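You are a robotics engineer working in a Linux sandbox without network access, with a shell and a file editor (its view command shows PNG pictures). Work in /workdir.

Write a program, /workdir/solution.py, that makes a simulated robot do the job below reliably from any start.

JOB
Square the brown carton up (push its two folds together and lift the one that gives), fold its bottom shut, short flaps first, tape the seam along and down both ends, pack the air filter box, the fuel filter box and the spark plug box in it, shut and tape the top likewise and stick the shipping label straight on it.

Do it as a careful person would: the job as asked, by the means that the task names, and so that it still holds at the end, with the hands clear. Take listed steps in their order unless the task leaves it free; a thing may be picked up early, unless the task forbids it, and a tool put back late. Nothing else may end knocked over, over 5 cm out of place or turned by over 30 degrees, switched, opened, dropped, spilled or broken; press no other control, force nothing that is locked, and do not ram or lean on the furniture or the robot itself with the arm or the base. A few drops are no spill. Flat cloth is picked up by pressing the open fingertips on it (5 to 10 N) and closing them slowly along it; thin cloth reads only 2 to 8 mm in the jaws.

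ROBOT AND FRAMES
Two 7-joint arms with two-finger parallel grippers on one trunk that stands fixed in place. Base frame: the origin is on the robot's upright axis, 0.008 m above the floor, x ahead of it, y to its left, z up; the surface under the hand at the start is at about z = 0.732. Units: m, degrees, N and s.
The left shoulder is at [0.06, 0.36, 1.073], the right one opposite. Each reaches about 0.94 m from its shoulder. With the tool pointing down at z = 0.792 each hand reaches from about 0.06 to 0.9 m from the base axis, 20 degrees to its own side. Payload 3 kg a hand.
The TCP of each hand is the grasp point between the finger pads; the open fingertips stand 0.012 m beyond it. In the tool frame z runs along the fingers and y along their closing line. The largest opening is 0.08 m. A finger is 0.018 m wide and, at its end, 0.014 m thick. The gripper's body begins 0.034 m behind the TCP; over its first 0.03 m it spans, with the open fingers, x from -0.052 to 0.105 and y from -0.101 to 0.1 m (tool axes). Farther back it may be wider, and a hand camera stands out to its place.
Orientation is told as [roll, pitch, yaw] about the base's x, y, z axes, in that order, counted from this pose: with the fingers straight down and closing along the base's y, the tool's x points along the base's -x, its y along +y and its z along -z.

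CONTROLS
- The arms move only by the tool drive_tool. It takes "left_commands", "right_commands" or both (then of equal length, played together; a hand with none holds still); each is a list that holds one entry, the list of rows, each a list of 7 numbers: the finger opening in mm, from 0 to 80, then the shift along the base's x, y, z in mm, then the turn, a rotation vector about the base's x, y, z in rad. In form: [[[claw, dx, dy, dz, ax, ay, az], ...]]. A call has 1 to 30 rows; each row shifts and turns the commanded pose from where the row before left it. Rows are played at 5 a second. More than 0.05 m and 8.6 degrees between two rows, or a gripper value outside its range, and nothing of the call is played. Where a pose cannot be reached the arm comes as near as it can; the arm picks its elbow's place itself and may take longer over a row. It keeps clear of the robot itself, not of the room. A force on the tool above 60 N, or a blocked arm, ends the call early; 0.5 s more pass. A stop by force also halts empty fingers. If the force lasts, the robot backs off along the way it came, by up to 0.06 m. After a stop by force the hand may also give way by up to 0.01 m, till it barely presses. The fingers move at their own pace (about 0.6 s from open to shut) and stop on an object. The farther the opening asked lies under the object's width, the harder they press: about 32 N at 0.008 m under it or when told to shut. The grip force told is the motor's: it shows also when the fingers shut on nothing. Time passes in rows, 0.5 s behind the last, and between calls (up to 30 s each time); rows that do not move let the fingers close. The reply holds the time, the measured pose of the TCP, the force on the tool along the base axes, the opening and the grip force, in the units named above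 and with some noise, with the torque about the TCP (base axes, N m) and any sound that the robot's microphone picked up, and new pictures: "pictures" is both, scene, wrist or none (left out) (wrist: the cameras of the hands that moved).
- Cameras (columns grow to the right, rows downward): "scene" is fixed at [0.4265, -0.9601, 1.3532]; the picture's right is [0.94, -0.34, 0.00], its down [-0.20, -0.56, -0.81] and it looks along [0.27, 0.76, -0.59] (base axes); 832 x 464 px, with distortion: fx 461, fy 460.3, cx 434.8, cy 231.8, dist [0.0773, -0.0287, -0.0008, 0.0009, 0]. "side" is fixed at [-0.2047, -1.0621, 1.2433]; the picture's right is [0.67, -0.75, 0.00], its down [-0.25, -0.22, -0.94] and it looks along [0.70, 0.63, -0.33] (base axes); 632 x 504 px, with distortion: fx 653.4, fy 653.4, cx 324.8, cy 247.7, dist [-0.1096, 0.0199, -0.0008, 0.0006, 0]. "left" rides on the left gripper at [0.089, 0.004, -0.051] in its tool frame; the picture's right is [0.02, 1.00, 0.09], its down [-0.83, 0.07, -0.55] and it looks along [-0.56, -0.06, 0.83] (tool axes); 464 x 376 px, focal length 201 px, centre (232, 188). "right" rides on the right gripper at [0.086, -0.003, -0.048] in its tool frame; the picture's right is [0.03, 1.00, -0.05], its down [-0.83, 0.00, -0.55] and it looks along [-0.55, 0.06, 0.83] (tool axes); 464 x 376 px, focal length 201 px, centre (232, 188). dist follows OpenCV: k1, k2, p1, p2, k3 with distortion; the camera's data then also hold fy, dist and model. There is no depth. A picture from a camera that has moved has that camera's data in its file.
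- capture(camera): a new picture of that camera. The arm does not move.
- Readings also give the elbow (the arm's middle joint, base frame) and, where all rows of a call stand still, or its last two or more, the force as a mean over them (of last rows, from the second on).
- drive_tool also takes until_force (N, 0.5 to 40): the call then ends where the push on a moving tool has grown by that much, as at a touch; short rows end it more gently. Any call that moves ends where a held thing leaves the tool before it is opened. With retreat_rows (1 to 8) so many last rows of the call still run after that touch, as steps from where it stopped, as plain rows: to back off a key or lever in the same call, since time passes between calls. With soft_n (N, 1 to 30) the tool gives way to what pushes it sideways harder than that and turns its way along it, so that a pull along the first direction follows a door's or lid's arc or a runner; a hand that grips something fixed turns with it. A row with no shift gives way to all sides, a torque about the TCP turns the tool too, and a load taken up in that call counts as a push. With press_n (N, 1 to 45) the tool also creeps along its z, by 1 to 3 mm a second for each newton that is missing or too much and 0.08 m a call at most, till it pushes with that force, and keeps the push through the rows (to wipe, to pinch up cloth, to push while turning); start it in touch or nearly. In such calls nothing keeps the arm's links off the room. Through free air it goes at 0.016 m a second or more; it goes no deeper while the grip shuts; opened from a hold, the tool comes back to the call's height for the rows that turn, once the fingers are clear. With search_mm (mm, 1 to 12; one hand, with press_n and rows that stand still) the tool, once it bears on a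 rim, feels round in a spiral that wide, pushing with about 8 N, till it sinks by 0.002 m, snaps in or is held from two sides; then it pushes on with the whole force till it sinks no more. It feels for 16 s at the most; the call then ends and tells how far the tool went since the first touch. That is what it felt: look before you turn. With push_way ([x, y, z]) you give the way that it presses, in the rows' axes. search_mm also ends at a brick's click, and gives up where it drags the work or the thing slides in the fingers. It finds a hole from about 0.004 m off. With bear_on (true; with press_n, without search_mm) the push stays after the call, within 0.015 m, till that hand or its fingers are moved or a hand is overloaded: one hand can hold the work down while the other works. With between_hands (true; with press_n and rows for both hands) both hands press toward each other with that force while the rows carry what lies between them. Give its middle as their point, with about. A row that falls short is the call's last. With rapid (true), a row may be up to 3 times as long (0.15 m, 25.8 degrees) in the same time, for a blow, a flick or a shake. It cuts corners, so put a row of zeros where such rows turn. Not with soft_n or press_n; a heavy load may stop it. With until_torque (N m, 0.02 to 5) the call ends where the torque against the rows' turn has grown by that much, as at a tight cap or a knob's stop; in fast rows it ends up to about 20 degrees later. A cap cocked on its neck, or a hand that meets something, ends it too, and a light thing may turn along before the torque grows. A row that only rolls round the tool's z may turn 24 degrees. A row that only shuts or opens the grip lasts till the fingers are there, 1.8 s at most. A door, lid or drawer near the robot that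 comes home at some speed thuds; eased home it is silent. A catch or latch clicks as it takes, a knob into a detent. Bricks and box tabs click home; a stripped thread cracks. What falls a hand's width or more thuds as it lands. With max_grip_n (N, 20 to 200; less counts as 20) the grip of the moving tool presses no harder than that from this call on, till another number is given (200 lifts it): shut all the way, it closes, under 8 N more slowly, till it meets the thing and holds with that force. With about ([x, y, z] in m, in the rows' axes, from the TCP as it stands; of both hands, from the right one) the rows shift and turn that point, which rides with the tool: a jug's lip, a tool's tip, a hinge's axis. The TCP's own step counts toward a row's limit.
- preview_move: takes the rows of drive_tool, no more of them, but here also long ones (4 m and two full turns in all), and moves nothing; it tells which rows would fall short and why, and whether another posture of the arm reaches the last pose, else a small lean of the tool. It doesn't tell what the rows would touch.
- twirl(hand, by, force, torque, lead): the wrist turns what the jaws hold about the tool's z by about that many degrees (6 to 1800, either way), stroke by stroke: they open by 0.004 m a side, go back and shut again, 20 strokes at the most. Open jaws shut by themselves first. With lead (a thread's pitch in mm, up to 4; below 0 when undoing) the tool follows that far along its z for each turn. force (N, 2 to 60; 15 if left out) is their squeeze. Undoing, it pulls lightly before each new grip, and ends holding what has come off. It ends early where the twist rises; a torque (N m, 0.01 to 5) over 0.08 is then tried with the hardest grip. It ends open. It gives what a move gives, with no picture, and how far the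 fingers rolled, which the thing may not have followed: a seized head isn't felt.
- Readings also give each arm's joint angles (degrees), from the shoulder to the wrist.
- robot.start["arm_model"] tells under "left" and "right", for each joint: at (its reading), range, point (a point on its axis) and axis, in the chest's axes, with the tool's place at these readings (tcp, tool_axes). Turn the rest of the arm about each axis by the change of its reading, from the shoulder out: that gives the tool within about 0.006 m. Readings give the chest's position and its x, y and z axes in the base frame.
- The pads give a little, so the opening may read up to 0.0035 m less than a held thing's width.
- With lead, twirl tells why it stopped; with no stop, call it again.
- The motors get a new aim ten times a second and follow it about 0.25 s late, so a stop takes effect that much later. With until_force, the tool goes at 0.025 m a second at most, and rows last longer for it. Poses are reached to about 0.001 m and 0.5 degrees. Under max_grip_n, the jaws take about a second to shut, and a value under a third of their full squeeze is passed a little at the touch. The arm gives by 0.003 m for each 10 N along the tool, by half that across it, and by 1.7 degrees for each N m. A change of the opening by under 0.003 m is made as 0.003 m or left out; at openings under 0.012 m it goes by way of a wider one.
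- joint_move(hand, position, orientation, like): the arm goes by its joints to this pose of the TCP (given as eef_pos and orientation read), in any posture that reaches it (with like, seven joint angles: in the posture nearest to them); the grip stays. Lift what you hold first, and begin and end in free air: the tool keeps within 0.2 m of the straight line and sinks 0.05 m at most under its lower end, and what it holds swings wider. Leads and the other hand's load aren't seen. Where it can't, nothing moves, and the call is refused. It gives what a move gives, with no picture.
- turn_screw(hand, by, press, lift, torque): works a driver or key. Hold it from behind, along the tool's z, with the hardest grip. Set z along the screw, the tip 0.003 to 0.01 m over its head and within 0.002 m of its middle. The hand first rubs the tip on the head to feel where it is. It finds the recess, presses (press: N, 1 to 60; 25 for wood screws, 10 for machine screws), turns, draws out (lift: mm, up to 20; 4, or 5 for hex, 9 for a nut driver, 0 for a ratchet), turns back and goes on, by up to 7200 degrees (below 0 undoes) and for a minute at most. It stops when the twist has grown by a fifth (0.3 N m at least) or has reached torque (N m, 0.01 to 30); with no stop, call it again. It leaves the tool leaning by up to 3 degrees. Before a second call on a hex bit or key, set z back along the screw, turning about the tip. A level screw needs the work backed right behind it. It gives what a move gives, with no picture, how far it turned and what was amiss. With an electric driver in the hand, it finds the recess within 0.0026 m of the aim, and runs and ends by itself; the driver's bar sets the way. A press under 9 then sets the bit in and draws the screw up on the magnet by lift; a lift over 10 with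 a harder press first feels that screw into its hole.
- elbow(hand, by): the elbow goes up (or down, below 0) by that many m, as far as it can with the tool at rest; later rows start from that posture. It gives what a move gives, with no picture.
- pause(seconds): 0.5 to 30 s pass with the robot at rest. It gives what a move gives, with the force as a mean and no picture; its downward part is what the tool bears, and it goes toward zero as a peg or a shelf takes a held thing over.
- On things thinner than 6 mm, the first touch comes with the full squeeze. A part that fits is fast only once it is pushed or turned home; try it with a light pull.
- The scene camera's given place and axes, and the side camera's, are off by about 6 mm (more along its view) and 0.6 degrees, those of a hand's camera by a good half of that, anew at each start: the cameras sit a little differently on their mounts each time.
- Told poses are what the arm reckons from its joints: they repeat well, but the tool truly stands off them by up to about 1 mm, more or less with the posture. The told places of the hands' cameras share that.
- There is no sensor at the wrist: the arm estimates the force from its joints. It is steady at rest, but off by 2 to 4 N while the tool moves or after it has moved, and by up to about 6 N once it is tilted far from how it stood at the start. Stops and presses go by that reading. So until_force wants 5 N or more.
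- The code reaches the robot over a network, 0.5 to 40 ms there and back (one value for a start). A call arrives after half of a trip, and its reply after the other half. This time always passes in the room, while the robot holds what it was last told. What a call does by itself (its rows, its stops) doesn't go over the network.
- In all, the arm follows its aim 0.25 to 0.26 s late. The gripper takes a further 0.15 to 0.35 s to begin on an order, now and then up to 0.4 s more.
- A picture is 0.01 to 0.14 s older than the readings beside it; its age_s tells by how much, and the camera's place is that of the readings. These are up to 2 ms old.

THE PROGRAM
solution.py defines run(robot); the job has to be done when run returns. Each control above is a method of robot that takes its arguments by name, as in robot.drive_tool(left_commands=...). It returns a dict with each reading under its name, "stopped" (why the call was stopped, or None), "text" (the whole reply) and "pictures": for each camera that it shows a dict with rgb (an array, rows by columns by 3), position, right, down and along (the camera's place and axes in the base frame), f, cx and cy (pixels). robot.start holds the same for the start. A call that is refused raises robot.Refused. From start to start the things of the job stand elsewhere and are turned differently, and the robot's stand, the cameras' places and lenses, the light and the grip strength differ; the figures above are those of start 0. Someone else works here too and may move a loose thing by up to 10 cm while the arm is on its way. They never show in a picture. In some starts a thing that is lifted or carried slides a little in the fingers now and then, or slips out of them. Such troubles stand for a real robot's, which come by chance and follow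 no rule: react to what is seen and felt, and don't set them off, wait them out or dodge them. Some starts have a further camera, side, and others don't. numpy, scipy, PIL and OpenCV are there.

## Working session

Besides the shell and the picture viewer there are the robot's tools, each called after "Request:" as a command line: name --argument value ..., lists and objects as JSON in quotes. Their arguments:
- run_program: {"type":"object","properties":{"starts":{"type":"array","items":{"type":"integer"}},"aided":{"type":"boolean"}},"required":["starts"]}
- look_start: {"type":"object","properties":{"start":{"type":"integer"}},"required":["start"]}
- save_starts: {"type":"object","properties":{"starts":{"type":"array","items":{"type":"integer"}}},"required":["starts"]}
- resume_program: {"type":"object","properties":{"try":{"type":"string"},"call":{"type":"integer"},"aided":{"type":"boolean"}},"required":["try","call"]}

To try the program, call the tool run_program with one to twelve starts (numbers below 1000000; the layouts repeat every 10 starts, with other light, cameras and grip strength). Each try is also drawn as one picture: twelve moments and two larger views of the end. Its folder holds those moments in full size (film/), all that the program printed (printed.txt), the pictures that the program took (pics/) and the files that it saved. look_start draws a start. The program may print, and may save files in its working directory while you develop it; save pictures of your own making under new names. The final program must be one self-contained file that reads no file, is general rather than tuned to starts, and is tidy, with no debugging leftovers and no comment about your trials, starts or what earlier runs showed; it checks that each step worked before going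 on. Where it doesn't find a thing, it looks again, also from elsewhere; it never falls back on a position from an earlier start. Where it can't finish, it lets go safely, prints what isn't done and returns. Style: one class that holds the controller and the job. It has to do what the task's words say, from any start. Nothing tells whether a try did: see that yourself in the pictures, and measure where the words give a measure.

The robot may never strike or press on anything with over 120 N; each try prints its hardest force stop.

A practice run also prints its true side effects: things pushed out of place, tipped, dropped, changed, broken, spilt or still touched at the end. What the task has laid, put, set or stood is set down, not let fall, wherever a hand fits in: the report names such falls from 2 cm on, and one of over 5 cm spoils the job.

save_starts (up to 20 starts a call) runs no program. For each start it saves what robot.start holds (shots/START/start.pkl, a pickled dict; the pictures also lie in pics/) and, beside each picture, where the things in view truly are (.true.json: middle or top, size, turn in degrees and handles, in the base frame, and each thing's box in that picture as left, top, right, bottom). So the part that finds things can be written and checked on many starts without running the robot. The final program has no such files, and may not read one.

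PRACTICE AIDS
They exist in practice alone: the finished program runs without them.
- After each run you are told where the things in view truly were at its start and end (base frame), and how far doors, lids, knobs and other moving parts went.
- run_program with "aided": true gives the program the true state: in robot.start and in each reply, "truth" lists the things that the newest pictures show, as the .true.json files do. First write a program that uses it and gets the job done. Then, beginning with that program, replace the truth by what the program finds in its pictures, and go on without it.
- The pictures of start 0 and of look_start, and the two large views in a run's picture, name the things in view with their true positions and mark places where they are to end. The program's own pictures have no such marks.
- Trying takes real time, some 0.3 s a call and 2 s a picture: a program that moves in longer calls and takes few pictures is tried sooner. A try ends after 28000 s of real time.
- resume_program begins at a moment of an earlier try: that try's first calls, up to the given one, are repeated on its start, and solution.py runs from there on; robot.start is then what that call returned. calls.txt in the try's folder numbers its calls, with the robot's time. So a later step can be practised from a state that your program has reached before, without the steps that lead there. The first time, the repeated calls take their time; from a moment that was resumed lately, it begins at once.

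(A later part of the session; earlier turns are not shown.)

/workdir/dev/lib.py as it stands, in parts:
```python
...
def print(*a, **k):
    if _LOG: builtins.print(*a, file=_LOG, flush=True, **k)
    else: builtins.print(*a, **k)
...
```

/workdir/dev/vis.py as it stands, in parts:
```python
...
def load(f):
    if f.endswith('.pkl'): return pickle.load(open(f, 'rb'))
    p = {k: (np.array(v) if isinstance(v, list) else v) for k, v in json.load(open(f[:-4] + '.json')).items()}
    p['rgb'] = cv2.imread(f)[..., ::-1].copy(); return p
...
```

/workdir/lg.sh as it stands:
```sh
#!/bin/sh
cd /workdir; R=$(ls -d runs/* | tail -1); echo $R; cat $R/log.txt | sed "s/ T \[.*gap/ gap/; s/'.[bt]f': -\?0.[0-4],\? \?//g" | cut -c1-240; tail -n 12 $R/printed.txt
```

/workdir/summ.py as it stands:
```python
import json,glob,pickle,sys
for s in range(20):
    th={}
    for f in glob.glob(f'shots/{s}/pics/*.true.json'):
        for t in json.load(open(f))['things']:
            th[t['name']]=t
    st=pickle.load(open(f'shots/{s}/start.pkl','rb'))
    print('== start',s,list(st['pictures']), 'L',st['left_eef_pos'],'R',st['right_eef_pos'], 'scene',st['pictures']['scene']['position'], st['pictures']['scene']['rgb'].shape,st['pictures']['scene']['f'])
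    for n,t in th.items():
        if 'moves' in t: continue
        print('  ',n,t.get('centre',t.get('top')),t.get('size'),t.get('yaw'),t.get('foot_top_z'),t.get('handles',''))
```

Request:
run_program --starts '[16]' --aided true

```text
start 16: the program ran to its end; ended at 118 s after 168 calls; force stops 0; side effects: spares carton back is still touched; picture: runs/011_start16/film.png
truly, at the start (base frame, m): brown carton middle [0.703, -0.138, 0.747], turned -86.0 degrees; air filter box middle [0.68, 0.252, 0.765], turned 167.0 degrees; brown carton inside top [0.658, -0.141, 0.824], turned -86.0 degrees; fuel filter box middle [0.796, 0.106, 0.765], turned 158.0 degrees; spark plug box middle [0.667, 0.14, 0.759], turned 64.0 degrees; shipping label middle [0.857, 0.215, 0.821], turned -112.0 degrees; brown carton back bottom flap middle [0.625, -0.294, 0.756], turned to 0.0 degrees (shut 90.0, open 0.0); brown carton right bottom flap middle [0.632, -0.328, 0.75], turned to -0.0 degrees (shut 90.0, open 0.0); brown carton back wall middle [0.714, -0.287, 0.756], turned to 178.0 degrees (shut 90.0, open 0.0); brown carton right wall middle [0.716, -0.322, 0.75], turned to 2.0 degrees (shut 90.0, open 0.0); brown carton front bottom flap middle [0.614, -0.144, 0.747], turned to 0.0 degrees (shut 90.0, open 0.0); brown carton left bottom flap middle [0.616, -0.109, 0.754], turned to 0.0 degrees (shut 90.0, open 0.0); brown carton back top flap middle [0.802, -0.281, 0.756], turned to 0.0 degrees (shut 90.0, open 0.0); brown carton left wall middle [0.7, -0.103, 0.754], turned to 2.0 degrees (shut 90.0, open 0.0); brown carton right top flap middle [0.801, -0.316, 0.75], turned to -0.0 degrees (shut 90.0, open 0.0); label feeder middle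 [0.881, 0.205, 0.783], turned -112.0 degrees
truly, at the end (base frame, m): brown carton middle [0.73, -0.202, 0.751], turned -93.0 degrees; air filter box middle [0.68, 0.252, 0.765], turned 167.0 degrees; brown carton inside top [0.686, -0.203, 0.828], turned -93.0 degrees; fuel filter box middle [0.796, 0.106, 0.765], turned 158.0 degrees; spark plug box middle [0.667, 0.14, 0.759], turned 64.0 degrees; shipping label middle [0.857, 0.215, 0.821], turned -112.0 degrees; brown carton right wall middle [0.72, -0.387, 0.747], turned to 2.0 degrees (shut 90.0, open 0.0); brown carton back wall middle [0.722, -0.352, 0.755], turned to 178.0 degrees (shut 90.0, open 0.0); brown carton right top flap middle [0.805, -0.392, 0.747], turned to 0.0 degrees (shut 90.0, open 0.0); brown carton right bottom flap middle [0.635, -0.382, 0.747], turned to 0.0 degrees (shut 90.0, open 0.0); brown carton back top flap middle [0.811, -0.357, 0.755], turned to 0.0 degrees (shut 90.0, open 0.0); brown carton back bottom flap middle [0.633, -0.347, 0.755], turned to 0.0 degrees (shut 90.0, open 0.0); brown carton left bottom flap middle [0.647, -0.163, 0.759], turned to 0.0 degrees (shut 90.0, open 0.0); brown carton left wall middle [0.732, -0.167, 0.759], turned to 2.0 degrees (shut 90.0, open 0.0); brown carton front bottom flap middle [0.642, -0.197, 0.751], turned to 0.0 degrees (shut 90.0, open 0.0); brown carton left top flap middle [0.817, -0.172, 0.759], turned to 0.0 degrees (shut 90.0, open 0.0)
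truly, parts that move: brown carton back bottom flap turns from 90 (shut) to 0 (open) degrees: 0 at the start, 0 to 0 on the way, 0 at the end; brown carton right bottom flap turns from 90 (shut) to 0 (open) degrees: -0 at the start, -0 to -0 on the way, 0 at the end; brown carton back wall turns from 90 (shut) to 0 (open) degrees: 178 at the start, 175 to 178 on the way, 178 at the end; brown carton right wall turns from 90 (shut) to 0 (open) degrees: 2 at the start, 2 to 5 on the way, 2 at the end; brown carton front bottom flap turns from 90 (shut) to 0 (open) degrees: 0 at the start, 0 to 0 on the way, 0 at the end; brown carton left bottom flap turns from 90 (shut) to 0 (open) degrees: 0 at the start, 0 to 0 on the way, 0 at the end; brown carton back top flap turns from 90 (shut) to 0 (open) degrees: 0 at the start, 0 to 0 on the way, 0 at the end; brown carton left wall turns from 90 (shut) to 0 (open) degrees: 2 at the start, 2 to 5 on the way, 2 at the end
```

```bash
cd /workdir; ./lg.sh | grep -v STOP | sed 's/np.float64//g'
```

```text
runs/011_start16
{-1: (0.7464999999999999), 1: (0.7459)} 0.746
TRIAL (9, 0.003, 15, 0.006) [(4.2), (6.3)] [(6.2, 2.0), (9.2, 2.1), (13.2, 3.5)] after 2.0 [0.703, -0.138, 0.747]
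TRIAL (9, 0.003, 15, 0.0075) [(4.4), (7.6)] [(5.1, 2.0), (8.0, 2.0), (12.7, 4.4)] after 2.0 [0.704, -0.138, 0.747]
TRIAL (9, 0.003, 15, 0.009) [(4.2), (8.7)] [(4.7, 2.0), (8.6, 2.1), (13.7, 5.0)] after 2.0 [0.703, -0.138, 0.747]
TRIAL (9, 0.003, 15, 0.0105) [(4.2), (10.8)] [(-0.1, 2.0), (-0.0, 2.0), (0.9, 2.0), (-0.1, 2.0), (-0.3, 2.0), (-0.4, 2.0)] after 2.0 [0.703, -0.174, 0.751]
TRIAL (5, 0.002, 15, 0.008) [(2.9), (12.0)] [(-0.3, 2.0), (-0.2, 2.0), (0.3, 2.0), (0.7, 2.0), (1.4, 2.0), (0.5, 2.0)] after 2.0 [0.707, -0.184, 0.751]
TRIAL (14, 0.0045, 15, 0.008) [(4.7), (12.6)] [(-0.6, 2.0), (-0.7, 2.0), (-0.7, 2.0), (-0.5, 2.0), (-0.6, 2.0), (0.5, 2.0)] after 2.0 [0.713, -0.192, 0.751]
TRIAL (0, 0.001, 15, 0.008) [(2.0), (13.0)] [(0.4, 2.0), (1.0, 2.0), (0.6, 2.0), (-0.0, 2.0), (0.0, 2.0), (0.8, 2.0)] after 2.0 [0.719, -0.198, 0.751]
TRIAL (9, 0.003, 5, 0.007) [(4.0), (10.0)] [(-0.9, 2.0), (0.0, 2.0), (0.4, 2.0), (0.9, 2.0), (0.4, 2.0), (0.7, 2.0)] after 2.0 [0.725, -0.203, 0.751]
TRIAL (9, 0.003, 0, 0.001) [(3.8), (9.4)] [(0.1, 2.0), (1.0, 2.0), (0.5, 2.0), (1.5, 2.0), (1.4, 2.0), (2.5, 2.0)] after 2.0 [0.728, -0.201, 0.751]
TRIAL (9, 0.003, -8, 0.002) [(3.9), (9.2)] [(1.7, 2.0), (1.6, 2.0), (1.3, 2.0), (2.0, 2.0), (1.4, 2.0), (1.6, 2.0)] after 2.0 [0.73, -0.202, 0.751]
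```

```bash
cd /workdir && ls && cat dev/lib.py && cat dev/e6.py && cat mk.sh lg.sh && cat mont.py && cat dev/vis.py
```

```text
__pycache__
dev
lg.sh
mk.sh
mont.py
pics
runs
shots
solution.py
start0
summ.py
import numpy as np, cv2, pickle, time, os, json
from scipy.spatial.transform import Rotation as Rot
np.set_printoptions(precision=4, suppress=True, linewidth=160)
R0 = np.diag([-1., 1., -1.])
X, Y, Z = np.eye(3)
def unit(v):
    v = np.asarray(v, float); return v / np.linalg.norm(v)
def rot(axis, deg):
    return Rot.from_rotvec(unit(axis) * np.radians(deg)).as_matrix()
def rpy2R(o):
    return Rot.from_euler('xyz', o, degrees=True).as_matrix() @ R0
def R2rpy(R):
    return Rot.from_matrix(R @ R0.T).as_euler('xyz', degrees=True)
def frame(z, x):
    z = unit(z); x = np.asarray(x, float); x = unit(x - z * (x @ z))
    return np.column_stack([x, np.cross(z, x), z])
def rv(R):
    return Rot.from_matrix(R).as_rotvec()
HANDS = ('left', 'right')
class Bot:
    def __init__(s, robot):
        s.r = robot; s.last = robot.start; s.n = 0
        s.cmd = {h: s.pose(h) for h in HANDS}
        s.grip = {h: (s.last[h + '_finger_gap'] * 1000 if s.last[h + '_grasp_force'] < 5 else 0) for h in HANDS}
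        s.grip = {h: float(np.clip(g, 0, 80)) for h, g in s.grip.items()}
        s.S = {}; s.truth = {}; s.take(s.last)
    def take(s, o):
        s.last = o
        ex = [l for l in o['text'].split('\n') if not l.startswith(('t:', 'left_', 'right_', 'chest', 'stops so far', 'stopped in', 'right joints allow', 'left joints allow'))]
        if ex: print('   TEXT', ex)
        t = o.get('truth')
        if t:
            if isinstance(t, dict): t = t.get('things', t)
            for a in t: s.truth[a['name']] = a
        return o
    def pose(s, h):
        return np.array(s.last[h + '_eef_pos']), rpy2R(s.last[h + '_orientation'])
    def F(s, h): return np.array(s.last[h + '_ft_force'])
    def show(s, tag=''):
        o = s.last
        print(f"[{s.n}] {tag} t={o['t']} stop={o['stopped']}")
        for h in HANDS:
            print('    ', h, o[h + '_eef_pos'], o[h + '_orientation'], 'F', o[h + '_ft_force'], 'T', o[h + '_ft_torque'], 'gap', o[h + '_finger_gap'], o[h + '_grasp_force'], 'q', o[h + '_joint angles'])
    def go(s, left=None, right=None, step=0.04, ang=8.0, hold=0, **kw):
        """left/right: list of (p, R, grip) waypoints (None keeps)"""
        W = {}
        for h, w in (('left', left), ('right', right)):
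            if w is None: continue
            if isinstance(w, tuple): w = [w]
            W[h] = list(w)
        n = max(len(w) for w in W.values())
        rows = {h: [] for h in W}
        cur = {h: (s.cmd[h][0], s.cmd[h][1], s.grip[h]) for h in W}
        for i in range(n):
            seg = {}; k = 1
            for h in W:
                w = W[h][min(i, len(W[h]) - 1)]
                w = tuple(w) + (None,) * (3 - len(w))
                p = cur[h][0] if w[0] is None else np.asarray(w[0], float)
                R = cur[h][1] if w[1] is None else w[1]
                g = cur[h][2] if w[2] is None else w[2]
                d = p - cur[h][0]; a = rv(R @ cur[h][1].T)
                k = max(k, int(np.ceil(np.linalg.norm(d) / step - 1e-6)), int(np.ceil(np.degrees(np.linalg.norm(a)) / ang - 1e-6)))
                seg[h] = (d, a, g); cur[h] = (p, R, g)
            for h in W:
                d, a, g = seg[h]
                rows[h] += [[float(g)] + list(map(float, d * 1000 / k)) + list(map(float, a / k))] * k
        for h in W: rows[h] += [[float(cur[h][2])] + [0.] * 6] * hold
        N = len(next(iter(rows.values())))
        pics = kw.pop('pictures', None)
        for i in range(0, N, 30):
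            args = {h + '_commands': [rows[h][i:i + 30]] for h in W}
            if pics and i + 30 >= N: args['pictures'] = pics
            o = s.take(s.r.drive_tool(**args, **kw)); s.n += 1
            if o['stopped']:
                print('   STOP', o['stopped'][:90])
                for h in W: s.cmd[h] = s.pose(h); s.grip[h] = cur[h][2]
                return o
        for h in W:
            s.cmd[h] = cur[h][:2]; s.grip[h] = cur[h][2]
            p, R = s.pose(h); e = np.linalg.norm(p - cur[h][0]); ea = np.degrees(np.linalg.norm(rv(R @ cur[h][1].T)))
            if h + ' hand out of reach' in o['text'] or e > 0.003 + 0.0009 * np.linalg.norm(s.F(h)) or ea > 1.5 + 0.08*np.linalg.norm(s.F(h)) + 2.5 * np.linalg.norm(o[h + '_ft_torque']):
                print('   OFF', h, round(e, 4), round(ea, 1)); s.cmd[h] = (p, R)
        return o
    def jm(s, h, p, R, like=None):
        kw = {} if like is None else {'like': list(map(float, like))}
        o = s.take(s.r.joint_move(hand=h, position=list(map(float, p)), orientation=list(map(float, R2rpy(R))), **kw)); s.n += 1
        s.cmd[h] = s.pose(h)
        return o
    def wait(s, t):
        s.take(s.r.pause(seconds=t)); s.n += 1
    def snap(s, cam, name=None):
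        o = s.r.capture(camera=cam); s.n += 1
        t = o.get('truth')
        if t:
            for a in t: s.truth[a['name']] = a
        p = o['pictures'][cam]
        if name: pickle.dump(p, open(name + '.pkl', 'wb'))
        return p
_LOG = open('log.txt', 'w') if os.path.exists('.link') else None
import builtins
def print(*a, **k):
    if _LOG: builtins.print(*a, file=_LOG, flush=True, **k)
    else: builtins.print(*a, **k)
def look_pose(b, h, eye, target, up):
    p0 = b.r.start['pictures'][h]
    P, R = np.array(b.r.start[h + '_eef_pos']), rpy2R(b.r.start[h + '_orientation'])
    Rc = R.T @ np.column_stack([p0['right'], p0['down'], p0['along']]); pc = R.T @ (p0['position'] - P)
    al = unit(np.array(target) - eye); dn = unit(np.array(up) - al * (al @ np.array(up)))
    C = np.column_stack([np.cross(dn, al), dn, al])
    Rt = C @ Rc.T
    u, _, vt = np.linalg.svd(Rt); Rt = u @ vt
    return np.array(eye) - Rt @ pc, Rt
def carton_state(b, tag='', cam='scene', name=None):
    for k in [k for k in b.truth if k.startswith('brown')]: b.truth['old ' + k] = b.truth.pop(k)
    for c in cam.split(','): b.snap(c, name and name + c)
    t = b.truth; c = t.get('brown carton')
    print('  CARTON', tag, c and (c['centre'], c['yaw'], c['tilt']), {''.join(w[0] for w in k.split()[2:]): v['now'] for k, v in sorted(t.items()) if k.startswith('brown') and 'now' in v})
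    for k in [k for k in b.truth if k.startswith('old ')]: b.truth.setdefault(k[4:], b.truth.pop(k))
def brief(b, tag=''):
    o = b.last
    print(f"[{b.n}] {tag}", *[f"{h[0].upper()} {o[h + '_eef_pos']} F{o[h + '_ft_force']}" for h in HANDS])

def mark(b, name, **kw):
    b.S.update(kw)
    pickle.dump(dict(cmd=b.cmd, grip=b.grip, truth=b.truth, n=b.n, S=b.S), open(f'state_{b.n}.pkl', 'wb'))
    print('MARK', name, b.n)
def restore(b, run, n):
    b.__dict__.update(pickle.load(open(f'/workdir/runs/{run}/state_{n}.pkl', 'rb')))
def run(robot):
    b = Bot(robot)
    c = b.truth['brown carton']; zt = c['foot_top_z'][0]; yaw = c['yaw']
    O = np.array(c['centre']); O[2] = 0; u = rot(Z, yaw) @ X; w = np.cross(Z, u)
    def edge(side, be, uu, h):
        be = np.radians(be); R = frame(-np.cos(be) * Z - side * np.sin(be) * u, side * u)
        return O + u * uu + Z * (h + z0[side]) - R @ [-0.0087, 0, 0.0117], R, 50
    z0 = {-1: zt, 1: zt}
    b.go(left=edge(-1, 0, -0.125, 0.08), right=edge(1, 0, 0.275, 0.08))
    b.go(left=edge(-1, 0, -0.125, 0.008), right=edge(1, 0, 0.275, 0.008))
    for h, sd in (('left', -1), ('right', 1)):
        b.go(**{h: (b.cmd[h][0] - 0.02 * Z, None)}, until_force=6, step=0.003); b.go(**{h: (b.cmd[h][0] - 0.001 * Z, None)}, hold=1)
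        z0[sd] = b.pose(h)[0][2] - 0.0117
    print(z0, zt)
    def ang():
        b.snap('scene'); return b.truth['brown carton left wall']['now']
    for bl, hl, br, hr in ((9, 0.003, 15, 0.006), (9, 0.003, 15, 0.0075), (9, 0.003, 15, 0.009), (9, 0.003, 15, 0.0105), (5, 0.002, 15, 0.008), (14, 0.0045, 15, 0.008), (0, 0.001, 15, 0.008), (9, 0.003, 5, 0.007), (9, 0.003, 0, 0.001), (9, 0.003, -8, 0.002)):
        b.go(left=edge(-1, bl, -0.116, hl + 0.001), right=edge(1, br, 0.266, hr), hold=1)
        b.go(left=edge(-1, bl, -0.116, hl), right=edge(1, br, 0.266, hr), hold=1)
        d = 0.003
        b.go(left=edge(-1, bl, -0.11 + d, hl), right=edge(1, br, 0.26 - d, hr), step=0.004, hold=1)
        hh = [round(1000 * ((b.pose(h)[0] + b.pose(h)[1] @ [-0.0087, 0, 0.0117])[2] - z0[sd]), 1) for h, sd in (('left', -1), ('right', 1))]
        res = []
        for d in (0.003, 0.005, 0.008, 0.012, 0.016, 0.02):
            b.go(left=edge(-1, bl, -0.11 + d, hl), right=edge(1, br, 0.26 - d, hr + 0.006), step=0.004, hold=1)
            f = round(float(b.F('right') @ u), 1); a = ang(); res.append((f, a))
            if a > 3: break
        b.go(left=edge(-1, bl, -0.11 + 0.004, hl), right=edge(1, br, 0.26 - 0.004, hr - 0.001), step=0.004)
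        b.go(left=edge(-1, bl, -0.116, hl), right=edge(1, br, 0.266, hr - 0.001), step=0.004)
        print('TRIAL', (bl, hl, br, hr), hh, res, 'after', ang(), b.truth['brown carton']['centre'])
#!/bin/sh
cd /workdir; cat dev/lib.py "$@" > solution.py; python3 -m py_compile solution.py
#!/bin/sh
cd /workdir; R=$(ls -d runs/* | tail -1); echo $R; cat $R/log.txt | sed "s/ T \[.*gap/ gap/; s/'.[bt]f': -\?0.[0-4],\? \?//g" | cut -c1-240; tail -n 12 $R/printed.txt
#!/usr/bin/env python3
# usage: mont.py out cols scale files...   (pkl or png; file:x0,y0,x1,y1 crops)
import sys,pickle,numpy as np,cv2
from PIL import Image,ImageDraw
out,cols,sc=sys.argv[1],int(sys.argv[2]),float(sys.argv[3])
ims=[]
for f in sys.argv[4:]:
    crop=None
    if ':' in f: f,c=f.split(':'); crop=tuple(map(int,c.split(',')))
    im=Image.fromarray(pickle.load(open(f,'rb'))['rgb']) if f.endswith('pkl') else Image.open(f).convert('RGB')
    if crop: im=im.crop(crop)
    if sc<0: im=im.rotate(180)
    im=im.resize((int(im.size[0]*abs(sc)),int(im.size[1]*abs(sc))),Image.LANCZOS)
    ImageDraw.Draw(im).text((3,3),'/'.join(f.split('/')[-2:])[-34:],fill=(255,255,0))
    ims.append(im)
W=max(i.size[0] for i in ims);H=max(i.size[1] for i in ims)
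o=Image.new('RGB',(cols*W,-(-len(ims)//cols)*H))
for j,i in enumerate(ims): o.paste(i,((j%cols)*W,(j//cols)*H))
o.save('/workdir/pics/'+out+'.png'); print(o.size)
import numpy as np, cv2, pickle, json
def project(pic, P):
    d = np.asarray(P, float) - pic['position']
    z = d @ pic['along']; zz = np.where(z > 1e-3, z, 1e-3)
    x = d @ pic['right'] / zz; y = d @ pic['down'] / zz
    if pic.get('dist') is not None:
        k1, k2, p1, p2, k3 = pic['dist']; r2 = np.minimum(x * x + y * y, 2.0)
        k = 1 + r2 * (k1 + r2 * (k2 + r2 * k3))
        x, y = x * k + 2 * p1 * x * y + p2 * (r2 + 2 * x * x), y * k + p1 * (r2 + 2 * y * y) + 2 * p2 * x * y
    u = pic['f'] * x + pic['cx']; v = pic.get('fy', pic['f']) * y + pic['cy']
    return np.stack([np.where(z > 1e-3, u, -1e4), np.where(z > 1e-3, v, -1e4)], -1)
def ray(pic, uv):
    uv = np.asarray(uv, float)
    x = (uv[..., 0] - pic['cx']) / pic['f']; y = (uv[..., 1] - pic['cy']) / pic.get('fy', pic['f'])
    if pic.get('dist') is not None:
        q = cv2.undistortPoints(np.stack([x, y], -1).reshape(-1, 1, 2), np.eye(3), np.asarray(pic['dist'], float)).reshape(uv.shape)
        x, y = q[..., 0], q[..., 1]
    return x[..., None] * pic['right'] + y[..., None] * pic['down'] + pic['along']
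def onplane(pic, uv, z):
    d = ray(pic, uv); return pic['position'] + d * ((z - pic['position'][2]) / d[..., 2])[..., None]
def ortho(pic, o, du, dv, nu, nv):
    U, V = np.meshgrid(np.arange(nu), np.arange(nv))
    P = np.asarray(o, float) + U[..., None] * np.asarray(du, float) + V[..., None] * np.asarray(dv, float)
    m = project(pic, P).astype(np.float32) - 0.5
    return cv2.remap(pic['rgb'], m[..., 0], m[..., 1], cv2.INTER_CUBIC)
def load(f):
    if f.endswith('.pkl'): return pickle.load(open(f, 'rb'))
    p = {k: (np.array(v) if isinstance(v, list) else v) for k, v in json.load(open(f[:-4] + '.json')).items()}
    p['rgb'] = cv2.imread(f)[..., ::-1].copy(); return p
def save(name, im): cv2.imwrite(f'/workdir/pics/{name}.png', np.ascontiguousarray(im[..., ::-1]))
```

View /workdir/start0/pics/000_scene.png

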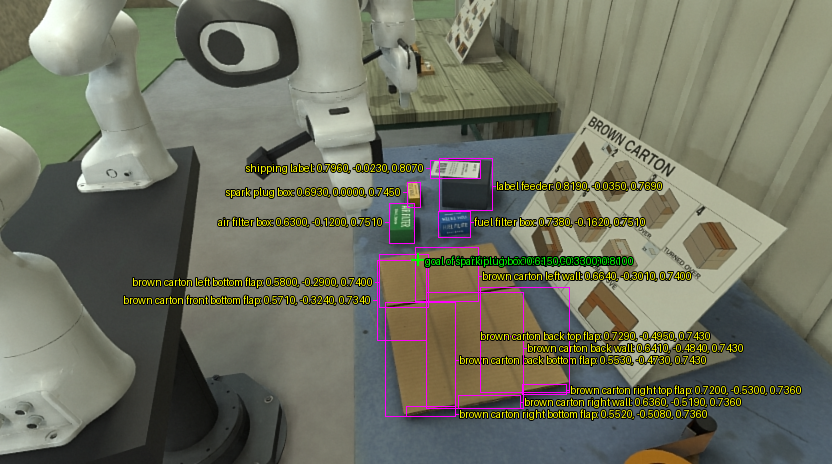

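```bash
cd /workdir && python3 -c "
import pickle,numpy as np,json
s=pickle.load(open('shots/16/start.pkl','rb'))
print(s.keys())
for h in ('left','right'):
    m=s['arm_model'][h]
    print(h, type(m))
    print(json.dumps(m)[:1500])
print(s['text'])
"; python3 summ.py | head -70 | cut -c1-220
```

```text
dict_keys(['stopped', 'text', 't', 'left_eef_pos', 'left_orientation', 'left_ft_force', 'left_ft_torque', 'left_finger_gap', 'left_grasp_force', 'left_joint angles', 'left_elbow', 'right_eef_pos', 'right_orientation', 'right_ft_force', 'right_ft_torque', 'right_finger_gap', 'right_grasp_force', 'right_joint angles', 'right_elbow', 'chest position', 'chest axes', 'pictures', 'arm_model'])
left <class 'dict'>
{"at": [6.17, 1.52, 3.98, 130.08, -0.15, 48.38, 10.28], "range": [[-164.0, 164.0], [-99.0, 99.0], [-164.0, 164.0], [6.0, 174.0], [-164.0, 164.0], [-33.0, 179.0], [-209.0, 119.0]], "point": [[0.06, 0.36, 0.0], [0.06, 0.36, 0.0], [0.0683, 0.3591, 0.3159], [0.1495, 0.3446, 0.3137], [0.486, 0.2839, 0.1204], [0.486, 0.2839, 0.1204], [0.5726, 0.2683, 0.0135]], "axis": [[0.0, 0.0, -1.0], [0.1075, 0.9942, 0.0], [-0.0264, 0.0029, -0.9996], [0.1763, 0.9843, -0.0018], [-0.7359, 0.133, 0.6639], [0.1779, 0.984, 0.0001], [-0.0003, 0.0, 1.0]], "slides": [false, false, false, false, false, false, false], "tcp": [0.5727, 0.2683, -0.0865], "tool_axes": [[-1.0, -0.0005, -0.0003], [-0.0005, 1.0, 0.0], [0.0003, 0.0, -1.0]]}
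right <class 'dict'>
{"at": [5.55, -2.86, 1.94, 124.42, 0.12, 58.47, 7.43], "range": [[-164.0, 164.0], [-99.0, 99.0], [-164.0, 164.0], [6.0, 174.0], [-164.0, 164.0], [-33.0, 179.0], [-209.0, 119.0]], "point": [[0.06, -0.36, 0.0], [0.06, -0.36, 0.0], [0.0443, -0.3615, 0.3156], [0.126, -0.3508, 0.3197], [0.4933, -0.3027, 0.189], [0.4933, -0.3027, 0.189], [0.5805, -0.2913, 0.0819]], "axis": [[0.0, 0.0, 1.0], [-0.0968, 0.9953, 0.0], [-0.0496, -0.0048, 0.9988], [-0.1303, 0.9915, -0.0017], [0.8449, 0.1102, -0.5235], [-0.1292, 0.9916, 0.0002], [-0.0007, 0.0001, -1.0]], "slides": [false, false, false, false, false, false, false], "tcp": [0.5804, -0.2913, -0.0181], "tool_axes": [[-1.0, 0.0001, 0.0007], [0.0001, 1.0, 0.0001], [-0.0007, 0.0001, -1.0]]}
t: 0.0
left_eef_pos: [0.5726, 0.2684, 0.9866]
left_orientation: [0.0, 0.0, 0.0]
left_ft_force: [0.0, 0.0, 0.0]
left_ft_torque: [0.0, 0.0, 0.0]
left_finger_gap: 0.08
left_grasp_force: 0.1
left_joint angles: [6.2, 1.5, 4.0, 130.1, -0.1, 48.4, 10.3]
left_elbow: [0.1489, 0.3451, 1.387]
right_eef_pos: [0.5806, -0.2912, 1.0551]
right_orientation: [0.0, 0.0, 0.0]
right_ft_force: [0.0, 0.0, 0.0]
right_ft_torque: [0.0, 0.0, 0.0]
right_finger_gap: 0.08
right_grasp_force: 0.1
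right_joint angles: [5.6, -2.9, 1.9, 124.4, 0.1, 58.5, 7.4]
right_elbow: [0.126, -0.3508, 1.393]
chest position: [0.0001, 0.0001, 1.0728]
chest axes: [[1.0, 0.0003, 0.0], [-0.0003, 1.0, 0.0], [0.0, 0.0, 1.0]]
== start 0 ['scene', 'right', 'left', 'side'] L [0.6792, 0.0398, 0.9863] R [0.4821, -0.4109, 1.0213] scene [ 0.4265 -0.9601  1.3532] (464, 832, 3) 461.0
   brown carton [0.66, -0.335, 0.734] [0.22, 0.101, 0.004] -97.0 [0.732, 0.735] 
   air filter box [0.63, -0.12, 0.751] [0.103, 0.051, 0.037] -107.0 [0.732, 0.769] 
   brown carton inside [0.615, -0.33, 0.81] [0.208, 0.138] -97.0 None 
   fuel filter box [0.738, -0.162, 0.751] [0.065, 0.039, 0.037] 170.0 [0.732, 0.769] 
   spark plug box [0.693, 0.0, 0.745] [0.079, 0.026, 0.026] 77.0 [0.732, 0.758] 
   shipping label [0.796, -0.023, 0.807] [0.076, 0.114, 0.0] -119.0 [0.806, 0.808] 
   label feeder [0.819, -0.035, 0.769] [0.12, 0.118, 0.075] -119.0 [0.732, 0.807] 
== start 1 ['scene', 'right', 'left', 'side'] L [0.6415, -0.0004, 1.0021] R [0.4422, -0.4363, 1.0257] scene [ 0.5725 -1.0788  1.4135] (464, 832, 3) 528.0
   brown carton [0.755, -0.373, 0.745] [0.22, 0.101, 0.004] -107.0 [0.744, 0.747] 
   air filter box [0.618, -0.2, 0.762] [0.102, 0.051, 0.037] 130.0 [0.744, 0.781] 
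   brown carton inside [0.712, -0.359, 0.822] [0.208, 0.138] -107.0 None 
   fuel filter box [0.798, -0.079, 0.762] [0.065, 0.039, 0.037] -23.0 [0.744, 0.781] 
   spark plug box [0.736, -0.163, 0.757] [0.079, 0.026, 0.026] -96.0 [0.744, 0.77] 
   shipping label [0.918, -0.122, 0.819] [0.076, 0.114, 0.0] -97.0 [0.818, 0.819] 
   label feeder [0.944, -0.126, 0.781] [0.12, 0.118, 0.075] -97.0 [0.744, 0.819] 
== start 2 ['scene', 'right', 'left', 'side'] L [0.5199, 0.2885, 1.0053] R [0.6326, -0.1731, 0.9969] scene [ 0.772  -0.7235  1.473 ] (464, 832, 3) 514.9
   brown carton [0.738, -0.039, 0.744] [0.22, 0.101, 0.004] -107.0 [0.742, 0.746] 
   air filter box [0.62, 0.221, 0.761] [0.104, 0.052, 0.038] 145.0 [0.742, 0.78] 
   brown carton inside [0.695, -0.026, 0.821] [0.208, 0.138] -107.0 None 
   fuel filter box [0.765, 0.164, 0.761] [0.066, 0.04, 0.038] 137.0 [0.742, 0.78] 
   spark plug box [0.752, 0.316, 0.756] [0.081, 0.027, 0.027] 100.0 [0.742, 0.769] 
   shipping label [0.933, 0.18, 0.817] [0.076, 0.114, 0.0] -78.0 [0.817, 0.818] 
== start 3 ['scene', 'right', 'left', 'side'] L [0.6092, 0.2994, 1.0576] R [0.4796, -0.074, 1.0464] scene [ 0.508  -0.5128  1.6323] (464, 832, 3) 501.2
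   brown carton [0.74, 0.001, 0.749] [0.22, 0.101, 0.004] -104.0 [0.747, 0.75] 
   air filter box [0.659, 0.205, 0.767] [0.111, 0.056, 0.04] -112.0 [0.747, 0.787] 
   brown carton inside [0.696, 0.012, 0.825] [0.208, 0.138] -104.0 None 
   fuel filter box [0.793, 0.19, 0.767] [0.071, 0.043, 0.04] 109.0 [0.747, 0.787] 
   spark plug box [0.747, 0.299, 0.761] [0.086, 0.028, 0.028] 175.0 [0.747, 0.775] 
   shipping label [0.91, 0.198, 0.822] [0.076, 0.114, 0.0] -93.0 [0.821, 0.823] 
   label feeder [0.936, 0.196, 0.784] [0.12, 0.118, 0.075] -93.0 [0.747, 0.822] 
== start 4 ['scene', 'right', 'left', 'side'] L [0.5449, 0.1947, 1.0179] R [0.5262, -0.1966, 1.0733] scene [ 0.4381 -0.778   1.3696] (464, 832, 3) 483.0
   brown carton [0.715, -0.127, 0.746] [0.22, 0.101, 0.004] -93.0 [0.745, 0.748] 
   air filter box [0.621, 0.074, 0.764] [0.107, 0.054, 0.039] 13.0 [0.745, 0.784] 
   brown carton inside [0.671, -0.124, 0.823] [0.208, 0.138] -93.0 None 
   fuel filter box [0.771, 0.091, 0.764] [0.068, 0.041, 0.039] -116.0 [0.745, 0.784] 
   spark plug box [0.752, 0.312, 0.758] [0.083, 0.027, 0.027] -92.0 [0.745, 0.772] 
   shipping label [0.873, 0.174, 0.82] [0.076, 0.114, 0.0] -87.0 [0.819, 0.82] 
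   label feeder [0.899, 0.175, 0.782] [0.12, 0.118, 0.075] -87.0 [0.745, 0.82] 
== start 5 ['scene', 'right', 'left', 'side'] L [0.5079, 0.1771, 0.9949] R [0.5621, -0.201, 1.0344] scene [ 0.0346 -1.114   2.0491] (464, 832, 3) 647.1
   brown carton [0.7, -0.16, 0.742] [0.22, 0.101, 0.004] -59.0 [0.74, 0.743] 
   air filter box [0.595, 0.088, 0.761] [0.117, 0.058, 0.042] 113.0 [0.74, 0.782] 
   brown carton inside [0.662, -0.183, 0.818] [0.208, 0.138] -59.0 None 
   fuel filter box [0.834, 0.032, 0.761] [0.074, 0.045, 0.042] 166.0 [0.74, 0.782] 
   spark plug box [0.685, 0.201, 0.755] [0.09, 0.03, 0.03] -113.0 [0.74, 0.769] 
   shipping label [0.905, 0.225, 0.815] [0.076, 0.114, 0.0] -95.0 [0.814, 0.816] 
== start 6 ['scene', 'right', 'left', 'side'] L [0.4853, 0.2538, 1.051] R [0.4793, -0.2351, 1.0509] scene [ 0.617  -0.7197  1.5783] (464, 832, 3) 467.9
   brown carton [0.703, -0.138, 0.747] [0.22, 0.101, 0.004] -86.0 [0.746, 0.749] 
   air filter box [0.68, 0.252, 0.765] [0.108, 0.054, 0.039] 167.0 [0.746, 0.785] 
   brown carton inside [0.658, -0.141, 0.824] [0.208, 0.138] -86.0 None 
   fuel filter box [0.796, 0.106, 0.765] [0.069, 0.041, 0.039] 158.0 [0.746, 0.785] 
   spark plug box [0.667, 0.14, 0.759] [0.084, 0.028, 0.028] 64.0 [0.746, 0.773] 
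   shipping label [0.857, 0.215, 0.821] [0.076, 0.114, 0.0] -112.0 [0.82, 0.821] 
== start 7 ['scene', 'right', 'left', 'side'] L [0.4673, 0.3003, 1.0775] R [0.4783, -0.0794, 1.0349] scene [0.4022 0.6846 1.4689] (464, 832, 3) 585.6
   brown carton [0.726, -0.034, 0.739] [0.22, 0.101, 0.004] -82.0 [0.737, 0.741] 
   air filter box [0.591, 0.195, 0.759] [0.117, 0.059, 0.043] 64.0 [0.737, 0.78] 
   brown carton inside [0.682, -0.04, 0.816] [0.208, 0.138] -82.0 None 
   fuel filter box [0.64, 0.332, 0.759] [0.075, 0.045, 0.043] 108.0 [0.737, 0.78] 
   spark plug box [0.894, 0.14, 0.752] [0.091, 0.03, 0.03] 132.0 [0.737, 0.767] 
   shipping label [0.85, 0.282, 0.812] [0.076, 0.114, 0.0] -80.0 [0.812, 0.813] 
== start 8 ['scene', 'right', 'left', 'side'] L [0.4832, 0.0455, 1.0094] R [0.4813, -0.3718, 1.032] scene [ 0.4559 -0.8275  1.5518] (464, 832, 3) 431.4
   brown carton [0.662, -0.298, 0.745] [0.22, 0.101, 0.004] -68.0 [0.743, 0.747] 
   air filter box [0.61, 0.009, 0.763] [0.106, 0.053, 0.039] 96.0 [0.743, 0.782] 
   brown carton inside [0.62, -0.314, 0.822] [0.208, 0.138] -68.0 None 
   fuel filter box [0.884, -0.201, 0.763] [0.067, 0.04, 0.039] -73.0 [0.743, 0.782] 
   spark plug box [0.716, -0.054, 0.757] [0.082, 0.027, 0.027] -37.0 [0.743, 0.77] 
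   shipping label [0.905, -0.04, 0.819] [0.076, 0.114, 0.0] -90.0 [0.818, 0.819] 
   red tape gun [0.668, -0.672, 0.772] [0.307, 0.125, 0.058] 47.0 [0.743, 0.801] [[0.616, -0.752, 0.772]]
== start 9 ['scene', 'right', 'left', 'side'] L [0.4832, 0.1956, 0.9878] R [0.615, -0.167, 1.0766] scene [0.5426 0.5783 1.4845] (464, 832, 3) 542.6
   brown carton [0.72, -0.077, 0.74] [0.22, 0.101, 0.004] -84.0 [0.738, 0.742] 
```

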